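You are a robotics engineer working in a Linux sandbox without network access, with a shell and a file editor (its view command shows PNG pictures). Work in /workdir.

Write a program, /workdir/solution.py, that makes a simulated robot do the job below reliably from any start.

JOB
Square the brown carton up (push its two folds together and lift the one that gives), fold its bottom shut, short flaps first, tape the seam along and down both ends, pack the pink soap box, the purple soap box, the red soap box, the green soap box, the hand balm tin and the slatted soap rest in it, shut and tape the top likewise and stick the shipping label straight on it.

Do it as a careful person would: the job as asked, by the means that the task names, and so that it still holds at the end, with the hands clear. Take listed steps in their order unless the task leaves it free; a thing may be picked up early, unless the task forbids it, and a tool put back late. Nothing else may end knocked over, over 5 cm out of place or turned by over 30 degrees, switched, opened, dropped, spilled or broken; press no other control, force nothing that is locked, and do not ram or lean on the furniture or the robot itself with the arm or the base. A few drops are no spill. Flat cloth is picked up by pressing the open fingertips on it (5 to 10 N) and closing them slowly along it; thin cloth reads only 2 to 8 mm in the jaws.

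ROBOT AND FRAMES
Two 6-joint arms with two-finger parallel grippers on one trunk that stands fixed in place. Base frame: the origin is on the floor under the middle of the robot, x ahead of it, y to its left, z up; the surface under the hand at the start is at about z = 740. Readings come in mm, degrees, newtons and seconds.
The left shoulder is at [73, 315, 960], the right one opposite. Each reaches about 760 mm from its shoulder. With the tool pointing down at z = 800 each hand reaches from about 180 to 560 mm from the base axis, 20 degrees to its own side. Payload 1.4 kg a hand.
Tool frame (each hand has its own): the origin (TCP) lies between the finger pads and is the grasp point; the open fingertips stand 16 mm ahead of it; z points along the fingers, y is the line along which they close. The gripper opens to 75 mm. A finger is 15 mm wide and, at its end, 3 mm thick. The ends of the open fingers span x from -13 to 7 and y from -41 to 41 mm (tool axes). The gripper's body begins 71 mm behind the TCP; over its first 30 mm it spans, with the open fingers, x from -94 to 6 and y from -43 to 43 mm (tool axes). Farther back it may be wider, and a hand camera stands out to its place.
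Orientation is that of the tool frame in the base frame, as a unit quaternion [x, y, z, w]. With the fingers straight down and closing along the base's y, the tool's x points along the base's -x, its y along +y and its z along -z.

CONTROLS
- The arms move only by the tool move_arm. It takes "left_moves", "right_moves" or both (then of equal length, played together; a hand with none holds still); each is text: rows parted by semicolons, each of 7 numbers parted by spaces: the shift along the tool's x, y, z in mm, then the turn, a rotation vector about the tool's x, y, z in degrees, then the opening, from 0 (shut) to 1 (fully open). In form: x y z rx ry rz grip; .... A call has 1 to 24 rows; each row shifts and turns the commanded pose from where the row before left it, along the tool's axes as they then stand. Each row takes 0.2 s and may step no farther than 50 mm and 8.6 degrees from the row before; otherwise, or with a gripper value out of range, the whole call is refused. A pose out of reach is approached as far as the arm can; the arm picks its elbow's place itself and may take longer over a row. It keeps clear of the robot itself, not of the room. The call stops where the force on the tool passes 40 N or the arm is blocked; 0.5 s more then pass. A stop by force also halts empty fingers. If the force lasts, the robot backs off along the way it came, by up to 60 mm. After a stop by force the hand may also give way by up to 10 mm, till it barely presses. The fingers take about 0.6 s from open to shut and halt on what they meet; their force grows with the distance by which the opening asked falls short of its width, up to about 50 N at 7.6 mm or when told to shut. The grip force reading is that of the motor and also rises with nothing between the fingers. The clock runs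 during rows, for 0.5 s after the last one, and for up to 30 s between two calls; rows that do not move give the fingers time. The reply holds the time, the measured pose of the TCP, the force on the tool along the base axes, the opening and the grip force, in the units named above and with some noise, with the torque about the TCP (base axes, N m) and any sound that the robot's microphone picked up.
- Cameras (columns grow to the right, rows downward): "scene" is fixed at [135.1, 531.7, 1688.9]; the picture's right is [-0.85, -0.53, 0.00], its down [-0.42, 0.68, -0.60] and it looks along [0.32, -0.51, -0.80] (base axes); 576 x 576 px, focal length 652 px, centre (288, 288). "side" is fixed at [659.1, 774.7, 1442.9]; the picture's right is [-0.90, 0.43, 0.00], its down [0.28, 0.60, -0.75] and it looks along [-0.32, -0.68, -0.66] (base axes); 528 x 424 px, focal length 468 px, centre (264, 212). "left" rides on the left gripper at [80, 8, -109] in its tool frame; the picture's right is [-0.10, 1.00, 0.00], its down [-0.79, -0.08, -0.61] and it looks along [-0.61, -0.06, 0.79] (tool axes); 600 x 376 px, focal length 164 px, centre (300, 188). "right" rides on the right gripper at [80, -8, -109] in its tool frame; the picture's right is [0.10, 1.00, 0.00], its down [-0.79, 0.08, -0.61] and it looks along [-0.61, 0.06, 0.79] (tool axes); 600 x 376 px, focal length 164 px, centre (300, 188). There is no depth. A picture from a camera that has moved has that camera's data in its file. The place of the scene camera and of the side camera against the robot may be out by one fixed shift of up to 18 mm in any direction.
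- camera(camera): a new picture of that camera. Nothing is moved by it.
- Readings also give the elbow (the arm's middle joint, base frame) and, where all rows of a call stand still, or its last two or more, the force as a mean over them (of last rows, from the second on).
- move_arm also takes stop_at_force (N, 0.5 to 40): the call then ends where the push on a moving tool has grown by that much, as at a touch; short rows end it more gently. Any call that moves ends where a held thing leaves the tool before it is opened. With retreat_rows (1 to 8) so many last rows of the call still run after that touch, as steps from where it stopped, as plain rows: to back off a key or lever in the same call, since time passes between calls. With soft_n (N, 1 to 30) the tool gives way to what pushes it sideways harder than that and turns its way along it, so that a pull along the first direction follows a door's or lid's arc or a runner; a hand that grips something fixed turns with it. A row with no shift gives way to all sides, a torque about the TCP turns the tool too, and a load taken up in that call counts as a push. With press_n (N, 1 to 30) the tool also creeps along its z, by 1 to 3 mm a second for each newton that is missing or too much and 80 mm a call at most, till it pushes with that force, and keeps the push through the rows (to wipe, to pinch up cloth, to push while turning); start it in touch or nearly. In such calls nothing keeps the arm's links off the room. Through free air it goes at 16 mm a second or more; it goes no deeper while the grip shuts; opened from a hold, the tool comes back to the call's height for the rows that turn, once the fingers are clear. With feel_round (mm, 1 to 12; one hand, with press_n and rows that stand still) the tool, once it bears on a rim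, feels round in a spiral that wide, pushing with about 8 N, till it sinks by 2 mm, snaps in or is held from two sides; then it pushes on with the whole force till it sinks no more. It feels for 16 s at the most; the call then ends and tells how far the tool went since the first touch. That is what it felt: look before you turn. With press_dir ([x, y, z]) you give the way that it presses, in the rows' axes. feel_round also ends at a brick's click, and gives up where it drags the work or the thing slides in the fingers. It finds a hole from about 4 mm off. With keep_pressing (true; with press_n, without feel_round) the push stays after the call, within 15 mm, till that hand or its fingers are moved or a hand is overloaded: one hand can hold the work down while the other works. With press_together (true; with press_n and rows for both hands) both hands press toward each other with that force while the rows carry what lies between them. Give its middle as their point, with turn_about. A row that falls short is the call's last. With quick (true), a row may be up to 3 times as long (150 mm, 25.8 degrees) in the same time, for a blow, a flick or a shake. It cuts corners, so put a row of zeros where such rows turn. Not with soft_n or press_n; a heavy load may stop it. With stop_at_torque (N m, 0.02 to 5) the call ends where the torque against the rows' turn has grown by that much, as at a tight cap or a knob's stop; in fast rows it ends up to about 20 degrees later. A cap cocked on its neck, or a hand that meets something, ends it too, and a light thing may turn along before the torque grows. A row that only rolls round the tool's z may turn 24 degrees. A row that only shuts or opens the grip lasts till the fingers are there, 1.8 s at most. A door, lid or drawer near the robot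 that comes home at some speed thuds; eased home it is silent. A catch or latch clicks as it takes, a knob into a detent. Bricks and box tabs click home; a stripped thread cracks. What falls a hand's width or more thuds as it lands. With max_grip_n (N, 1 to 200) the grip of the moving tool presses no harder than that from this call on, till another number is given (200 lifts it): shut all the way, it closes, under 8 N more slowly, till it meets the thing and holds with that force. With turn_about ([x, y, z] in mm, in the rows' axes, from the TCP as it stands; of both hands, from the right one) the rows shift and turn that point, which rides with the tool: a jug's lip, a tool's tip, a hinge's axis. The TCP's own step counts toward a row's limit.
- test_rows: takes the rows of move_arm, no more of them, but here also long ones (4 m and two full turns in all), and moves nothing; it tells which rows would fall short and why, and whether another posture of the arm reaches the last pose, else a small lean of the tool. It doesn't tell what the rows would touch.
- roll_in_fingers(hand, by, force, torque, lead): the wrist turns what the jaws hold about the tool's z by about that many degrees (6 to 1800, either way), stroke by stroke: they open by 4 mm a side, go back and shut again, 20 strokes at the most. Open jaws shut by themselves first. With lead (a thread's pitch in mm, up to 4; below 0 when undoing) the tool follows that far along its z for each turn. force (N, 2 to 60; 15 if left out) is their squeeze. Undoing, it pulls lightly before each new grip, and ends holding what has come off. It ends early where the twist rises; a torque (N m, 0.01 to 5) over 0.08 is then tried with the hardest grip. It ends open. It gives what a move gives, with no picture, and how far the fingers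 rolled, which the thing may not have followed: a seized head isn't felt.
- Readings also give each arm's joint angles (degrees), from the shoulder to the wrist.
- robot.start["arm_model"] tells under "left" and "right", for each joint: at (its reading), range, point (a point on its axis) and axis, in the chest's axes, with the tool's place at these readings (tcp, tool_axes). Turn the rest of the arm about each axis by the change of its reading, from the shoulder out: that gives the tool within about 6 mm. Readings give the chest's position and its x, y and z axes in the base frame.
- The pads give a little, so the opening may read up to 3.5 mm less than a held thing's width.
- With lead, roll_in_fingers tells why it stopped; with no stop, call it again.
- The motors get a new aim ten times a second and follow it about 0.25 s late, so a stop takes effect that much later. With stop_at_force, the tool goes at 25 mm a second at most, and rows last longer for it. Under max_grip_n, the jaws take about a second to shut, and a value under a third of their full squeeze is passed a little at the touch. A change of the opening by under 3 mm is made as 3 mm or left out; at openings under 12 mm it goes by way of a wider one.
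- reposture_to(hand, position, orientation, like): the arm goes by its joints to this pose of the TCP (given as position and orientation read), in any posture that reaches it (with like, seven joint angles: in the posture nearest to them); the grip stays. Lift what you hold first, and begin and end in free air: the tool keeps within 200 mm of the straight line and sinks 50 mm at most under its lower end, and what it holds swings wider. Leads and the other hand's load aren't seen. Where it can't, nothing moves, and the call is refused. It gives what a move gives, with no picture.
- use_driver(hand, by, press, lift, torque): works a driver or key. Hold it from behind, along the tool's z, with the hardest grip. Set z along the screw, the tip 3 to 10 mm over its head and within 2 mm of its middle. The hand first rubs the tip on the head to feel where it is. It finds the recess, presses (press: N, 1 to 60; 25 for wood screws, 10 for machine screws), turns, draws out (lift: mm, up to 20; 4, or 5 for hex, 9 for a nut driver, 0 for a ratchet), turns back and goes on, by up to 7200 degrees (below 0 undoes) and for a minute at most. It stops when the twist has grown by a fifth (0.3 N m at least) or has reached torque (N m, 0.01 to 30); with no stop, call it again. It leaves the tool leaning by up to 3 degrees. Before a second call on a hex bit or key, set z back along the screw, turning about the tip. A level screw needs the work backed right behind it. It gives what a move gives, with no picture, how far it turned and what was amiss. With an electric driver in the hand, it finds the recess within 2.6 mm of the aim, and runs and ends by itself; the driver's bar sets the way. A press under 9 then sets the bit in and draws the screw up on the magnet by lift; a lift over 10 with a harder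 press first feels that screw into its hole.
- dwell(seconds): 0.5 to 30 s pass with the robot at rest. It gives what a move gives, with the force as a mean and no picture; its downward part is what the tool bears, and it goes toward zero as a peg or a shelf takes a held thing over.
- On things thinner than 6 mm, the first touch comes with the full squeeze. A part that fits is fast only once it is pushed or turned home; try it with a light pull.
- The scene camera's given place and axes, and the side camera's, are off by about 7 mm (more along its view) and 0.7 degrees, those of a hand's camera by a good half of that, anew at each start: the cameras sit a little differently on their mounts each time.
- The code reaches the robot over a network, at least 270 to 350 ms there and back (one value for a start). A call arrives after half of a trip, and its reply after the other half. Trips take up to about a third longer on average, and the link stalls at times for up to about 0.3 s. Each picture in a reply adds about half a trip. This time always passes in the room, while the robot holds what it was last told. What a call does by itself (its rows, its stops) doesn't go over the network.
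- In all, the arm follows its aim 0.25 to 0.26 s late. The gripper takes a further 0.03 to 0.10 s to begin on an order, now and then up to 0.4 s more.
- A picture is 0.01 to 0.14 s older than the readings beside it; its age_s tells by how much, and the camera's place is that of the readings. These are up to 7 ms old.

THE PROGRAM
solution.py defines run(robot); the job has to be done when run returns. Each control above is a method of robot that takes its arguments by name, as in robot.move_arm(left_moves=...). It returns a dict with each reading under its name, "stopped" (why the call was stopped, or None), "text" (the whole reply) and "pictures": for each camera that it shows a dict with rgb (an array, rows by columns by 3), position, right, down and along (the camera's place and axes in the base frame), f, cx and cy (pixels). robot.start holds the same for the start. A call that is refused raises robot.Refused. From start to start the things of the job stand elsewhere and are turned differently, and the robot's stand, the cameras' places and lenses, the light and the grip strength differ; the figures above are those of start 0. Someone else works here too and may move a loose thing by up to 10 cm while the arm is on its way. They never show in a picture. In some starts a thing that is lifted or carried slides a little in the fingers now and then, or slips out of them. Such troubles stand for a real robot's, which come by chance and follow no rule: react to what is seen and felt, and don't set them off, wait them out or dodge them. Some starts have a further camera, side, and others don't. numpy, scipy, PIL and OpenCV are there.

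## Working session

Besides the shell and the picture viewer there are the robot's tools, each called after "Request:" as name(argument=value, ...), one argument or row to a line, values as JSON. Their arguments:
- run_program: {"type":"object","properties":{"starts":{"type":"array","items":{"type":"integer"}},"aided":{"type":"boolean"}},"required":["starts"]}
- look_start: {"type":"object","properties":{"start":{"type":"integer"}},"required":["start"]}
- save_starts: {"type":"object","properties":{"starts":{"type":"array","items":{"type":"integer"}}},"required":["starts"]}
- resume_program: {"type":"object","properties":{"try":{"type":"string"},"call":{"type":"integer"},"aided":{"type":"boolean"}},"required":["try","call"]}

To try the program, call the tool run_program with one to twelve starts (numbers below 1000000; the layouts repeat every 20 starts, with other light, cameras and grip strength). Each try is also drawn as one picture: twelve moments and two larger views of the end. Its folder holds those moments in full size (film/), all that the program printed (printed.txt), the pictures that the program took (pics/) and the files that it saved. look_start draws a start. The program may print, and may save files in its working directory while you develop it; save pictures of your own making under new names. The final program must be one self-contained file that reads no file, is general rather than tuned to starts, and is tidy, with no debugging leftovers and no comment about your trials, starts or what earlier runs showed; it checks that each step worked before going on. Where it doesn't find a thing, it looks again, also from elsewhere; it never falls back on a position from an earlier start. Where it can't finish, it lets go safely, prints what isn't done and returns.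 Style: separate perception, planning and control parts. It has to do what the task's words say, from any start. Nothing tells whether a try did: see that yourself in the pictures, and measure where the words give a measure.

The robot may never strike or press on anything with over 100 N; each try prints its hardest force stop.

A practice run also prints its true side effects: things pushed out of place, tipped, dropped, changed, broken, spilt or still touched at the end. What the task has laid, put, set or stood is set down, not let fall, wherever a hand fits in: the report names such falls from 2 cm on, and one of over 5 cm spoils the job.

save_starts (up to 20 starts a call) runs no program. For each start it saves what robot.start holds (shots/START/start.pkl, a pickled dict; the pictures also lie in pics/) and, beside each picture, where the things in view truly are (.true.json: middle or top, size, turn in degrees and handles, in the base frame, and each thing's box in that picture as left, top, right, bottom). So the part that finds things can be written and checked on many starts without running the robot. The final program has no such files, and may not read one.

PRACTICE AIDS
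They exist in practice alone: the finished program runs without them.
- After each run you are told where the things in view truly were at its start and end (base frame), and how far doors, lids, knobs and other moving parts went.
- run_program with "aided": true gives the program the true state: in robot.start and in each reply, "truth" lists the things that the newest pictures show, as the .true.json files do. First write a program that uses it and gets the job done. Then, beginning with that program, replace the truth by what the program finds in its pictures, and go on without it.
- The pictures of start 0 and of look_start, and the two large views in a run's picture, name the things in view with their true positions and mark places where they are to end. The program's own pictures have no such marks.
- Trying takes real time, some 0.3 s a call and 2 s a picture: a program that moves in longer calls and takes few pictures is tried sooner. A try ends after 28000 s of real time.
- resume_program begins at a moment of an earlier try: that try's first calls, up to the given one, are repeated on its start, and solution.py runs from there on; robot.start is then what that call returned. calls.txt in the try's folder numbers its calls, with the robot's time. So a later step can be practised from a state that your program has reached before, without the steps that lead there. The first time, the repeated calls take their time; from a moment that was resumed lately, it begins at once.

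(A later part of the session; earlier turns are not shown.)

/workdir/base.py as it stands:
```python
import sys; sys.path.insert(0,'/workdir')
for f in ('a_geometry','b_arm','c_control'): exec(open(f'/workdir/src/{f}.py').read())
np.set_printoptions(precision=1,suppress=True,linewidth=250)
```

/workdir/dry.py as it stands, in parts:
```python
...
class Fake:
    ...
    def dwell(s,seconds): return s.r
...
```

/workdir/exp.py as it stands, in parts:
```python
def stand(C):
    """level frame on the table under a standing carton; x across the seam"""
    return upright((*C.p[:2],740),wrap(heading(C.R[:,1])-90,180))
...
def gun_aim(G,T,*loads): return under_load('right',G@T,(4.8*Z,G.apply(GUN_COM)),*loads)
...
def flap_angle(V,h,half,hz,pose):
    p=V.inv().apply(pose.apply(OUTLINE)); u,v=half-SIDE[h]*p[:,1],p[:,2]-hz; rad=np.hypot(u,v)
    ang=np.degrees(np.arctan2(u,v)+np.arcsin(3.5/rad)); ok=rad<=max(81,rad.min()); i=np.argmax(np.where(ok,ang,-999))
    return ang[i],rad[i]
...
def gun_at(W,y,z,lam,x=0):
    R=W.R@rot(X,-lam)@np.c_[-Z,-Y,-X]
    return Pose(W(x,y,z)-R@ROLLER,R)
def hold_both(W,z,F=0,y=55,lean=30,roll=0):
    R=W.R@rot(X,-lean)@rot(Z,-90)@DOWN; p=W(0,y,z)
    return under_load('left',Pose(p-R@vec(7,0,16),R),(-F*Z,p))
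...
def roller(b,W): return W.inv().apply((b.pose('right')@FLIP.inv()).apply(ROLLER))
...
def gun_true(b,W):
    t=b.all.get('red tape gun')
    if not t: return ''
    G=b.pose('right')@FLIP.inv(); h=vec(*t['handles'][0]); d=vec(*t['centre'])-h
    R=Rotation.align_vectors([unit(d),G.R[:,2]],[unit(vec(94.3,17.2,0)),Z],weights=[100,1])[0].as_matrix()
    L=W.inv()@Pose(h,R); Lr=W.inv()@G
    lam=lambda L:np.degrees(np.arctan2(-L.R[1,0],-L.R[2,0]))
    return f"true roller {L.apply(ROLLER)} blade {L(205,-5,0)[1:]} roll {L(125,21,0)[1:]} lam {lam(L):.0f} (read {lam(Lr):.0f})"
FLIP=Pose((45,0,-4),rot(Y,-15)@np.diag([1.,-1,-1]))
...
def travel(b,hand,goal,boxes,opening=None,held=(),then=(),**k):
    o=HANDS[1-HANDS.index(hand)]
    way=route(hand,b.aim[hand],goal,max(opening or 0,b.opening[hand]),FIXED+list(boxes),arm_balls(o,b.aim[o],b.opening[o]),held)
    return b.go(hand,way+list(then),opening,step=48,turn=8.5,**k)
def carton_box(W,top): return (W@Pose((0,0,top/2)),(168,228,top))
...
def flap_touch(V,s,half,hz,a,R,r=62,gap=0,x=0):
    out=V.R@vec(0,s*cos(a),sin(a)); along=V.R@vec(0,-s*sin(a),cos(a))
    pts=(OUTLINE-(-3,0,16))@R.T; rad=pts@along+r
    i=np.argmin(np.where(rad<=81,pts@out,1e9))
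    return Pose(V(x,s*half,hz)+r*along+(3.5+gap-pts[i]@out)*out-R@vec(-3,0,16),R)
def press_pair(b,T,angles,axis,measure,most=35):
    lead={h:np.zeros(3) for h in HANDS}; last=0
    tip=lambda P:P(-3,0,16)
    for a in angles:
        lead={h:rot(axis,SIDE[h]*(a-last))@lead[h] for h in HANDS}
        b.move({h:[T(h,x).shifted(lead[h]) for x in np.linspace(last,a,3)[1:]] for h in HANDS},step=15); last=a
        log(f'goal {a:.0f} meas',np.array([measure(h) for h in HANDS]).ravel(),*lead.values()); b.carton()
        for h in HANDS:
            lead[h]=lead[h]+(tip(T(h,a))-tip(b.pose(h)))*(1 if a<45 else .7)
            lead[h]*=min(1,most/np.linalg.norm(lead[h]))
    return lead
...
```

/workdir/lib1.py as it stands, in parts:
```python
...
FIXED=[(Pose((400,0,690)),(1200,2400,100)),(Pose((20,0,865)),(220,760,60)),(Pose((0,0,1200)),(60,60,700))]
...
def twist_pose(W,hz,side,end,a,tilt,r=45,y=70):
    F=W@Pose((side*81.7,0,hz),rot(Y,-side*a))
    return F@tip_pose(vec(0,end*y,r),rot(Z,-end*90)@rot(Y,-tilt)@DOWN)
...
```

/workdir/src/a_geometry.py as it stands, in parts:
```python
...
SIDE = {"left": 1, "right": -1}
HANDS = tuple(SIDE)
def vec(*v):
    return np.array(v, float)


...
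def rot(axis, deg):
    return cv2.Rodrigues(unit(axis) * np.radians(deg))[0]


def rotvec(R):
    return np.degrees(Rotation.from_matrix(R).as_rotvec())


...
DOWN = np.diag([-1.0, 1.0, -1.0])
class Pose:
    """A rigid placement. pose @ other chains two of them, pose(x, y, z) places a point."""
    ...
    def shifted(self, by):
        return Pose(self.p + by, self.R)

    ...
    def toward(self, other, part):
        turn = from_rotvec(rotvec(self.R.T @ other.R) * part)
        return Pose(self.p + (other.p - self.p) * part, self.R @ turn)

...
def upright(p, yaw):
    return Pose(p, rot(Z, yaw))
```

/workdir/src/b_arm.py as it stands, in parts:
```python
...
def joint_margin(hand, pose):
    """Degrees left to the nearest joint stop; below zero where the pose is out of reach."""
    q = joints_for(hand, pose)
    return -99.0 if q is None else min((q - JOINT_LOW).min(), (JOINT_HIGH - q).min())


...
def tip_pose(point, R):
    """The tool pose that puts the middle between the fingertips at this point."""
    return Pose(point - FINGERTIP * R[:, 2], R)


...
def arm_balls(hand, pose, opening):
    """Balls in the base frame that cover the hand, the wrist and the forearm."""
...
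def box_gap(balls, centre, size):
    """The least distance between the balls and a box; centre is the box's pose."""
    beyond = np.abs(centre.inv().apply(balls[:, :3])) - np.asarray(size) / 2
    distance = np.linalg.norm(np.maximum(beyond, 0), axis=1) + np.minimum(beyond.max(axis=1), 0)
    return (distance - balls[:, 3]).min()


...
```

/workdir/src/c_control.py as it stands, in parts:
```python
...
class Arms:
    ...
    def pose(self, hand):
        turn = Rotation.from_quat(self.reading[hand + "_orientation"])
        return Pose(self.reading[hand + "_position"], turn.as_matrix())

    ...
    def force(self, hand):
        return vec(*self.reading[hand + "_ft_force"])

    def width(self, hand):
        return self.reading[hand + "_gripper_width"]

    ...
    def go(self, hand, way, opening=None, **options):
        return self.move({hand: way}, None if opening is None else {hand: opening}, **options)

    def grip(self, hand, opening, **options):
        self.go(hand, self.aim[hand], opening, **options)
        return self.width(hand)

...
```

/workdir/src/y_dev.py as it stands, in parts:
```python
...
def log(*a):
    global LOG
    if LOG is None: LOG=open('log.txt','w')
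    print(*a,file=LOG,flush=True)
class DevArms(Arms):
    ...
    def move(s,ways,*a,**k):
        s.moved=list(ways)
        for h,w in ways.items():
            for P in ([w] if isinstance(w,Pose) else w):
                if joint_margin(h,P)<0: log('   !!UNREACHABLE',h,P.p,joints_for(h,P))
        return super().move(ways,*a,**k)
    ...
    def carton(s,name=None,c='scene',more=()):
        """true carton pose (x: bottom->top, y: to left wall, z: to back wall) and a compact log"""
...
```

```bash
cd /workdir && cat > tmp/g12.py <<'E'
exec(open('/workdir/base.py').read()); log=print; exec(open('/workdir/lib1.py').read())
for hz in (104.5,181.5):
 for c,psi in (((380,0),-29),((350,-70),-40),((360,70),-27),((380,-110),-35)):
  W=upright((*c,740),psi); B=upright((415,c[1]-25,740),70)
  for tilt in (40,50,58):
    Q=lambda V,a=0:twist_pose(V,hz,-1,1,a,tilt)
    Ps=[Q(W).shifted(W.R@vec(0,40,45))]+[Q(W.toward(B,t)) for t in (0,.3,.6,1)]+[Q(B,a) for a in (40,60,70,80)]
    print(hz,c,tilt,np.array([joint_margin('left',P) for P in Ps]),round(min(box_gap(arm_balls('left',P,40),*f) for P in Ps for f in FIXED)))
E
python3 tmp/g12.py
```

```text
104.5 (380, 0) 40 [ 5.1 18.1 50.  45.8 61.3 40.7 30.9 16.4 -4.3] 48
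104.5 (380, 0) 50 [ -1.4   9.5  42.8  34.4  55.1  33.   22.2   4.  -13.8] 32
104.5 (380, 0) 58 [ -8.5   0.8  37.3  25.8  49.3  28.2  11.9  -4.6 -20.1] 24
104.5 (350, -70) 40 [ 1.1 16.7 55.8 55.9 52.  53.6 38.9 20.9  2.7] 48
104.5 (350, -70) 50 [-5.9  8.9 46.4 43.9 52.6 46.5 27.8 11.5 -4.3] 32
104.5 (350, -70) 58 [-13.3   0.6  38.7  35.1  46.7  42.3  19.8   5.2  -8.6] 28
104.5 (360, 70) 40 [-1.3  7.2 42.4 35.1 56.5 31.1 23.3 16.5 -7.6] 48
104.5 (360, 70) 50 [-11.3  -3.1  37.5  24.5  46.1  22.3  15.6  -0.7 -21.1] 32
104.5 (360, 70) 58 [-20.3 -12.7  31.9  16.3  38.3  16.5   5.8 -13.3 -30.7] 14
104.5 (380, -110) 40 [ 5.1 20.5 59.3 66.8 44.5 62.3 41.9 24.7  7.5] 48
104.5 (380, -110) 50 [ 0.9 18.4 51.  53.9 51.6 55.4 31.9 16.5  1.5] 32
104.5 (380, -110) 58 [-4.7 14.6 44.4 44.8 45.6 51.1 24.7 11.  -2. ] 28
181.5 (380, 0) 40 [-12.7   4.1  39.3  56.6  44.6  50.3  36.1  30.7  15.3] 75
181.5 (380, 0) 50 [-18.9  -0.6  45.4  47.2  55.1  41.7  28.8  24.3   7.6] 61
181.5 (380, 0) 58 [-25.4  -6.4  37.4  37.9  49.3  35.9  24.4  20.5   2.3] 49
181.5 (350, -70) 40 [-18.   -0.1  39.9  56.8  35.2  62.4  46.4  39.   19.1] 75
181.5 (350, -70) 50 [-24.6  -5.   46.4  55.7  52.   54.3  40.1  30.7  13.1] 61
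181.5 (350, -70) 58 [-31.7 -11.1  38.7  46.   46.7  49.   36.6  24.9   9.2] 52
181.5 (360, 70) 40 [-16.5  -0.4  31.2  49.7  49.9  41.8  29.4  24.2  15.3] 75
181.5 (360, 70) 50 [-23.7  -6.8  35.6  39.   58.3  32.4  20.8  16.4   4.7] 61
181.5 (360, 70) 58 [-30.3 -13.4  31.9  30.4  49.5  25.8  15.2  11.4  -2.8] 42
181.5 (380, -110) 40 [-15.6   3.4  43.1  55.5  25.5  66.8  53.7  41.   22.3] 75
181.5 (380, -110) 50 [-19.1   1.8  51.   65.2  45.4  62.8  47.9  33.5  16.9] 61
181.5 (380, -110) 58 [-24.2  -1.4  44.4  54.9  45.6  57.8  42.5  28.2  13.6] 52
```

```bash
cd /workdir && cat > tmp/g12.py <<'E'
exec(open('/workdir/base.py').read()); log=print; exec(open('/workdir/lib1.py').read())
for hz,dp in ((104.5,0),(181.5,0),(181.5,18)):
 for c,psi in (((380,0),-29),((350,-70),-40),((360,70),-27),((380,-110),-35)):
  W=upright((*c,740),psi+dp); B=upright((415,c[1]-25,740),70); o=[]
  for tilt in (10,20,30,40):
   for y in (0,35,70):
    Q=lambda V,a=0:twist_pose(V,hz,-1,1,a,tilt,y=y)
    Ps=[Q(W).shifted(Z*48)]+[Q(W.toward(B,t)) for t in (0,.3,.6,1)]+[Q(B,a) for a in (30,55)]
    o.append((round(min(joint_margin('left',P) for P in Ps)),tilt,y))
  print(hz,c,psi+dp,sorted(o)[::-1][:5])
E
python3 tmp/g12.py
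cat > exp0.py <<'E'
def run(robot):
    b=DevArms(robot); b.verbose=False
    W=upright((380.2,-1,740),-28.7); hz=104.5; B=upright((415,-25,740),70); boxes=[carton_box(W,185)]
    def st(n):
        b.carton(n); log('   L',b.force('left'),b.width('left'),rotvec(b.pose('left').R@b.aim['left'].R.T))
    b.go('right',b.aim['right'].shifted(vec(-20,-60,60))); travel(b,'right',tip_pose(vec(330,-280,1000),rot(Y,-15)@DOWN),boxes)
    Q=lambda V,a=0:twist_pose(V,hz,-1,1,a,30,y=35)
    travel(b,'left',Q(W).shifted(Z*55),boxes,45); b.go('left',Q(W),step=25); b.grip('left',0,max_grip_n=200); st('p')
    b.go('left',[Q(W.toward(B,t)).shifted(Z*2) for t in np.linspace(0,1,9)[1:]]+[Q(B)],step=20,turn=5); st('y')
    for a in (10,20,30,40,55):
        b.go('left',Q(B,a),turn=5); st(f't{a}')
    b.dwell(3); b.go('left',Q(B,30)); b.grip('left',20); b.go('left',b.aim['left']@Pose((0,0,-70))); st('v')
E
cat lib1.py exp0.py > exp.py; ./mk; python3 dry.py 55
```

```text
104.5 (380, 0) -29 [(21, 40, 0), (20, 30, 0), (18, 20, 0), (17, 30, 35), (17, 20, 35)]
104.5 (350, -70) -40 [(17, 40, 0), (16, 30, 0), (13, 30, 35), (12, 40, 35), (11, 20, 70)]
104.5 (360, 70) -27 [(19, 30, 0), (19, 20, 0), (17, 40, 0), (17, 20, 35), (17, 10, 35)]
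104.5 (380, -110) -35 [(19, 40, 0), (15, 40, 35), (10, 40, 70), (10, 30, 70), (-99, 30, 35)]
181.5 (380, 0) -29 [(4, 40, 0), (2, 30, 0), (-1, 30, 35), (-2, 40, 35), (-2, 20, 35)]
181.5 (350, -70) -40 [(-1, 40, 0), (-7, 40, 35), (-9, 30, 70), (-12, 40, 70), (-99, 30, 35)]
181.5 (360, 70) -27 [(1, 30, 0), (1, 20, 0), (0, 40, 0), (-1, 20, 35), (-1, 10, 35)]
181.5 (380, -110) -35 [(-10, 40, 70), (-99, 40, 35), (-99, 40, 0), (-99, 30, 70), (-99, 30, 35)]
181.5 (380, 0) -11 [(24, 40, 0), (20, 40, 35), (16, 30, 0), (15, 40, 70), (14, 30, 35)]
181.5 (350, -70) -22 [(21, 40, 0), (17, 40, 35), (13, 40, 70), (9, 30, 70), (-99, 30, 35)]
181.5 (360, 70) -9 [(20, 40, 0), (15, 30, 0), (14, 40, 35), (11, 30, 35), (9, 20, 0)]
181.5 (380, -110) -17 [(18, 40, 70), (-99, 40, 35), (-99, 40, 0), (-99, 30, 70), (-99, 30, 35)]
   route left trials 6 short 0 ends 13 18
   L [ 0.6 -0.2  0. ] 0.0 [ 0. -0. -0.]
   L [ 0.6 -0.2  0. ] 0.0 [ 0. -0. -0.]
   L [ 0.6 -0.2  0. ] 0.0 [ 0. -0. -0.]
   L [ 0.6 -0.2  0. ] 0.0 [ 0. -0. -0.]
   L [ 0.6 -0.2  0. ] 0.0 [ 0. -0. -0.]
   L [ 0.6 -0.2  0. ] 0.0 [ 0. -0. -0.]
   L [ 0.6 -0.2  0. ] 0.0 [ 0. -0. -0.]
   L [ 0.6 -0.2  0. ] 20.002499999999998 [ 0. -0. -0.]
min arm gap (76, 629.3) min joint margin (16, 639.3) time 648.7
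```

Request:
resume_program(
  try="055_start3",
  call=377,
  aided=true,
)

```text
start 3: the program ran to its end; ended at 673 s after 25 calls; force stops 1, the hardest at 48 N; side effects: none; picture: runs/056_start3/film.png
truly, at the start (base frame, mm): pink soap box middle [342.0, 325.0, 766.0], turned -79.0 degrees; brown carton inside top [344.0, 58.0, 823.0], turned -88.0 degrees; purple soap box middle [355.0, 236.0, 766.0], turned -81.0 degrees; red soap box middle [454.0, 340.0, 766.0], turned -83.0 degrees; green soap box middle [467.0, 251.0, 766.0], turned -85.0 degrees; hand balm tin middle [553.0, 356.0, 763.0], turned -82.0 degrees; slatted soap rest middle [581.0, 267.0, 760.0], turned 8.0 degrees; shipping label middle [521.0, -464.0, 826.0], turned -95.0 degrees; brown carton back bottom flap middle [302.0, -103.0, 751.0], turned to 0.0 degrees (shut 90.0, open 0.0); brown carton back wall middle [394.0, -100.0, 751.0], turned to 178.0 degrees (shut 90.0, open 0.0); brown carton front bottom flap middle [297.0, 57.0, 742.0], turned to 0.0 degrees (shut 90.0, open 0.0); brown carton left bottom flap middle [300.0, 87.0, 748.0], turned to 0.0 degrees (shut 90.0, open 0.0); brown carton right wall middle [395.0, -130.0, 745.0], turned to 2.0 degrees (shut 90.0, open 0.0); order board middle [460.0, 296.0, 745.0], turned -82.0 degrees; brown carton left wall middle [388.0, 90.0, 748.0], turned to 2.0 degrees (shut 90.0, open 0.0); brown carton back top flap middle [485.0, -97.0, 751.0], turned to 0.0 degrees (shut 90.0, open 0.0)
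truly, at the end (base frame, mm): brown carton middle [461.0, 48.0, 792.0], turned -25.0 degrees; pink soap box middle [464.0, -45.0, 763.0], turned -116.0 degrees; brown carton inside top [427.0, -27.0, 748.0], turned -25.0 degrees; red soap box middle [465.0, -46.0, 794.0], turned -116.0 degrees; green soap box middle [380.0, -16.0, 794.0], turned 64.0 degrees; hand balm tin middle [475.0, -51.0, 821.0], turned -108.0 degrees; slatted soap rest middle [376.0, -15.0, 819.0], turned 151.0 degrees; shipping label middle [521.0, -464.0, 826.0], turned -95.0 degrees; brown carton left top flap middle [362.0, 3.0, 843.0], turned to 84.0 degrees (shut 90.0, open 0.0); brown carton back top flap middle [399.0, -87.0, 881.0], turned to 22.2 degrees (shut 90.0, open 0.0); brown carton front top flap middle [454.0, 31.0, 880.0], turned to 25.9 degrees (shut 90.0, open 0.0); brown carton left wall middle [325.0, 20.0, 792.0], turned to 89.9 degrees (shut 90.0, open 0.0); brown carton back wall middle [393.0, -101.0, 792.0], turned to 90.1 degrees (shut 90.0, open 0.0); brown carton right top flap middle [492.0, -57.0, 843.0], turned to 84.0 degrees (shut 90.0, open 0.0); brown carton left bottom flap middle [362.0, 3.0, 745.0], turned to 89.7 degrees (shut 90.0, open 0.0); brown carton back bottom flap middle [410.0, -64.0, 742.0], turned to 90.0 degrees (shut 90.0, open 0.0)
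truly, parts that move: brown carton back bottom flap turns from 90 (shut) to 0 (open) degrees: 0 at the start, 0 to 90.1 on the way, 90 at the end; brown carton back wall turns from 90 (shut) to 0 (open) degrees: 178 at the start, 90 to 178 on the way, 90.1 at the end; brown carton front bottom flap turns from 90 (shut) to 0 (open) degrees: 0 at the start, 0 to 90.1 on the way, 90 at the end; brown carton left bottom flap turns from 90 (shut) to 0 (open) degrees: 0 at the start, 0 to 89.7 on the way, 89.7 at the end; brown carton right wall turns from 90 (shut) to 0 (open) degrees: 2 at the start, 2 to 88.3 on the way, 88.3 at the end; brown carton left wall turns from 90 (shut) to 0 (open) degrees: 2 at the start, 2 to 89.9 on the way, 89.9 at the end; brown carton back top flap turns from 90 (shut) to 0 (open) degrees: 0 at the start, -7.3 to 42.7 on the way, 22.2 at the end; brown carton right top flap turns from 90 (shut) to 0 (open) degrees: 92.5 at the start, 82 to 92.5 on the way, 84 at the end
```

```bash
cd /workdir && ./lg | sed 's/ [LRFB]BF=90//g; s/th=-90//; s/res=.//' | cut -c1-200
```

```text
/workdir/runs/056_start3
 route left trials 6 short 0 ends 14 18
 [7] carton p p=[380. -2. 792.3] yaw=-29.3  roll=0  FTF=31 LTF=88 LW=88 RTF=82
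 L [ 1.5 -0.1 0.5] 2.6 [0.1 0.5 0.7]
 [10] carton y p=[424.7 -33.5 792.4] yaw=65.6  roll=-0  BTF=-1 FTF=30 LTF=88 LW=88 RTF=82
 L [-0.8 0.4 2.6] 2.6 [-1.6 -0.8 -1.3]
 [12] carton t10 p=[424.7 -32.6 792.4] yaw=65.9  roll=-0  BTF=8 FTF=30 LTF=87 LW=88 RTF=82
 L [ 2.1 -4.2 5. ] 2.6 [-1.6 -1. -1.2]
 [14] carton t20 p=[424.8 -31. 792.4] yaw=66.3  roll=-0  BTF=17 FTF=25 LTF=85 LW=89 RTF=83
 L [ 0.9 -3.7 4.1] 2.6 [-1.1 -1.3 -0.8]
 [16] carton t30 p=[424.8 -30. 792.4] yaw=66.3  roll=0  BTF=26 FTF=25 LTF=84 LW=90 RTF=84
 L [ 1.5 -4.5 4.9] 3.1 [-1. -1.7 -1. ]
 [18] carton t40 p=[425.6 -29.5 792.3] yaw=66.6  roll=0  BTF=37 FTF=26 LTF=86 LW=90 RTF=86
 L [ 2.2 -1.6 4.4] 2.9 [-0.8 -1.2 -0.1]
 TEXT[19] ['stopped in row 3 (left hand): the force on the tool passed its limit at 48 N (the readings are from after the stop); the commanded pose is now the measured one']
 [20] carton t55 p=[426.6 -27.1 795.3] yaw=67.2 th=-88 roll=-0  BTF=42 FTF=26 LTF=86 LW=90 RTF=86
 L [-1.1 1.2 5.6] 3.1 [0. 0. 0.]
 [25] carton v p=[426.9 -26.6 792.3] yaw=65.4  roll=0  BTF=22 FTF=26 LTF=84 LW=90 RTF=84
 L [-0.5 0.3 -0.7] 19.6 [-0.2 0.2 -0.2]
```

```bash
cd /workdir
cat >> lib1.py <<'E'
OUTLINE=np.array([(7,0,16)]+[(np.interp(z,(-55,-52,-46,-36,-25,-12,2,16),(-94,-76,-58,-41,-29,-21,-16,-13)),0,z) for z in np.linspace(16,-55,40)])
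E
cat > exp0.py <<'E'
def run(robot):
    b=DevArms(robot); b.verbose=False
    W=upright((426.9,-26.6,740),65.4); hz=104.5; V=W@upright((0,0,0),-90); boxes=[carton_box(W,185)]
    R=lambda h,a:V.R@rot(Y,-(h=='left')*np.interp(a,(20,80),(20,10)))@rot(X,-SIDE[h]*np.interp(a,(30,65),(29,45)))@rot(Z,-SIDE[h]*90)@DOWN
    T=lambda h,a,**k:flap_touch(V,SIDE[h],81.7,hz,a,R(h,a),r=64,**k)
    for h in HANDS: travel(b,h,T(h,15,gap=40).shifted(Z*15),boxes,50)
    b.move({h:T(h,15,gap=10) for h in HANDS})
    press_pair(b,T,(25,35,45,57,70,83,94),V.R[:,0],lambda h:flap_angle(V,h,81.7,hz,b.pose(h)),first=15)
    b.dwell(8); log(b.force('left'),b.force('right'))
    b.move({h:[T(h,a) for a in (75,55,40)]+[T(h,30,gap=35)] for h in HANDS},step=25); C=b.carton('c'); W=stand(C) if C else W
    G1=upright((353,-284,780),-85); top=108; boxes=[carton_box(W,165)]
    b.go('left',b.aim['left'].shifted(vec(-20,50,60)))
    travel(b,'right',(G1@FLIP).shifted(Z*90),boxes,65); b.go('right',G1@FLIP,step=20); b.grip('right',0)
    b.go('right',[gun_aim(G1.shifted(Z*z),FLIP) for z in (0,30,110)],step=25)
    up=gun_at(W,-140,top-20,10,x=-190); mid=G1.shifted(Z*170).toward(up,.4)
    b.go('right',[gun_aim(G,FLIP) for G in (G1.shifted(Z*170),mid,up)],step=30)
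    b.go('left',hold_both(W,top+90),68)
    b.go('left',[hold_both(W,top+50),hold_both(W,top+25,10),hold_both(W,top,18)],step=10); b.carton('h')
    b.go('left',hold_both(W,top,24),35); b.grip('left',35)
    b.go('right',[gun_aim(G,FLIP) for G in (gun_at(W,-155,top-55,5,x=-130),gun_at(W,-155,top-48,0))],step=30); C=b.carton('g3'); log('read',roller(b,W),gun_true(b,stand(C) if C else W))
E
sed -i 's/def press_pair(b,T,angles,axis,measure,most=35):/def press_pair(b,T,angles,axis,measure,most=35,first=0):/' lib1.py
python3 - <<'E'
s=open('/workdir/lib1.py').read()
i=s.index('def press_pair'); s=s[:i]+s[i:].replace('last=0','last=first',1); open('/workdir/lib1.py','w').write(s)
E
cat lib1.py exp0.py > exp.py; ./mk; python3 dry.py 56 | grep -v ^goal
```

```text
   route left trials 6 short 0 ends -6 26
read [  11.1 -167.9   73.9]
min arm gap (17, 681.2) min joint margin (16, 691.0) time 698.0
```

```bash
cd /workdir; ls; wc -l src/* lib1.py exp0.py solution.py
```

```text
__pycache__
base.py
dry.py
exp.py
exp0.py
kin.py
lg
lib1.py
mk
old
pics
runs
sh
shots
solution.py
src
start0
tmp
tools.py
   90 src/a_geometry.py
  109 src/b_arm.py
   81 src/c_control.py
   58 src/y_dev.py
  293 lib1.py
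   20 exp0.py
  651 solution.py
 1302 total
```

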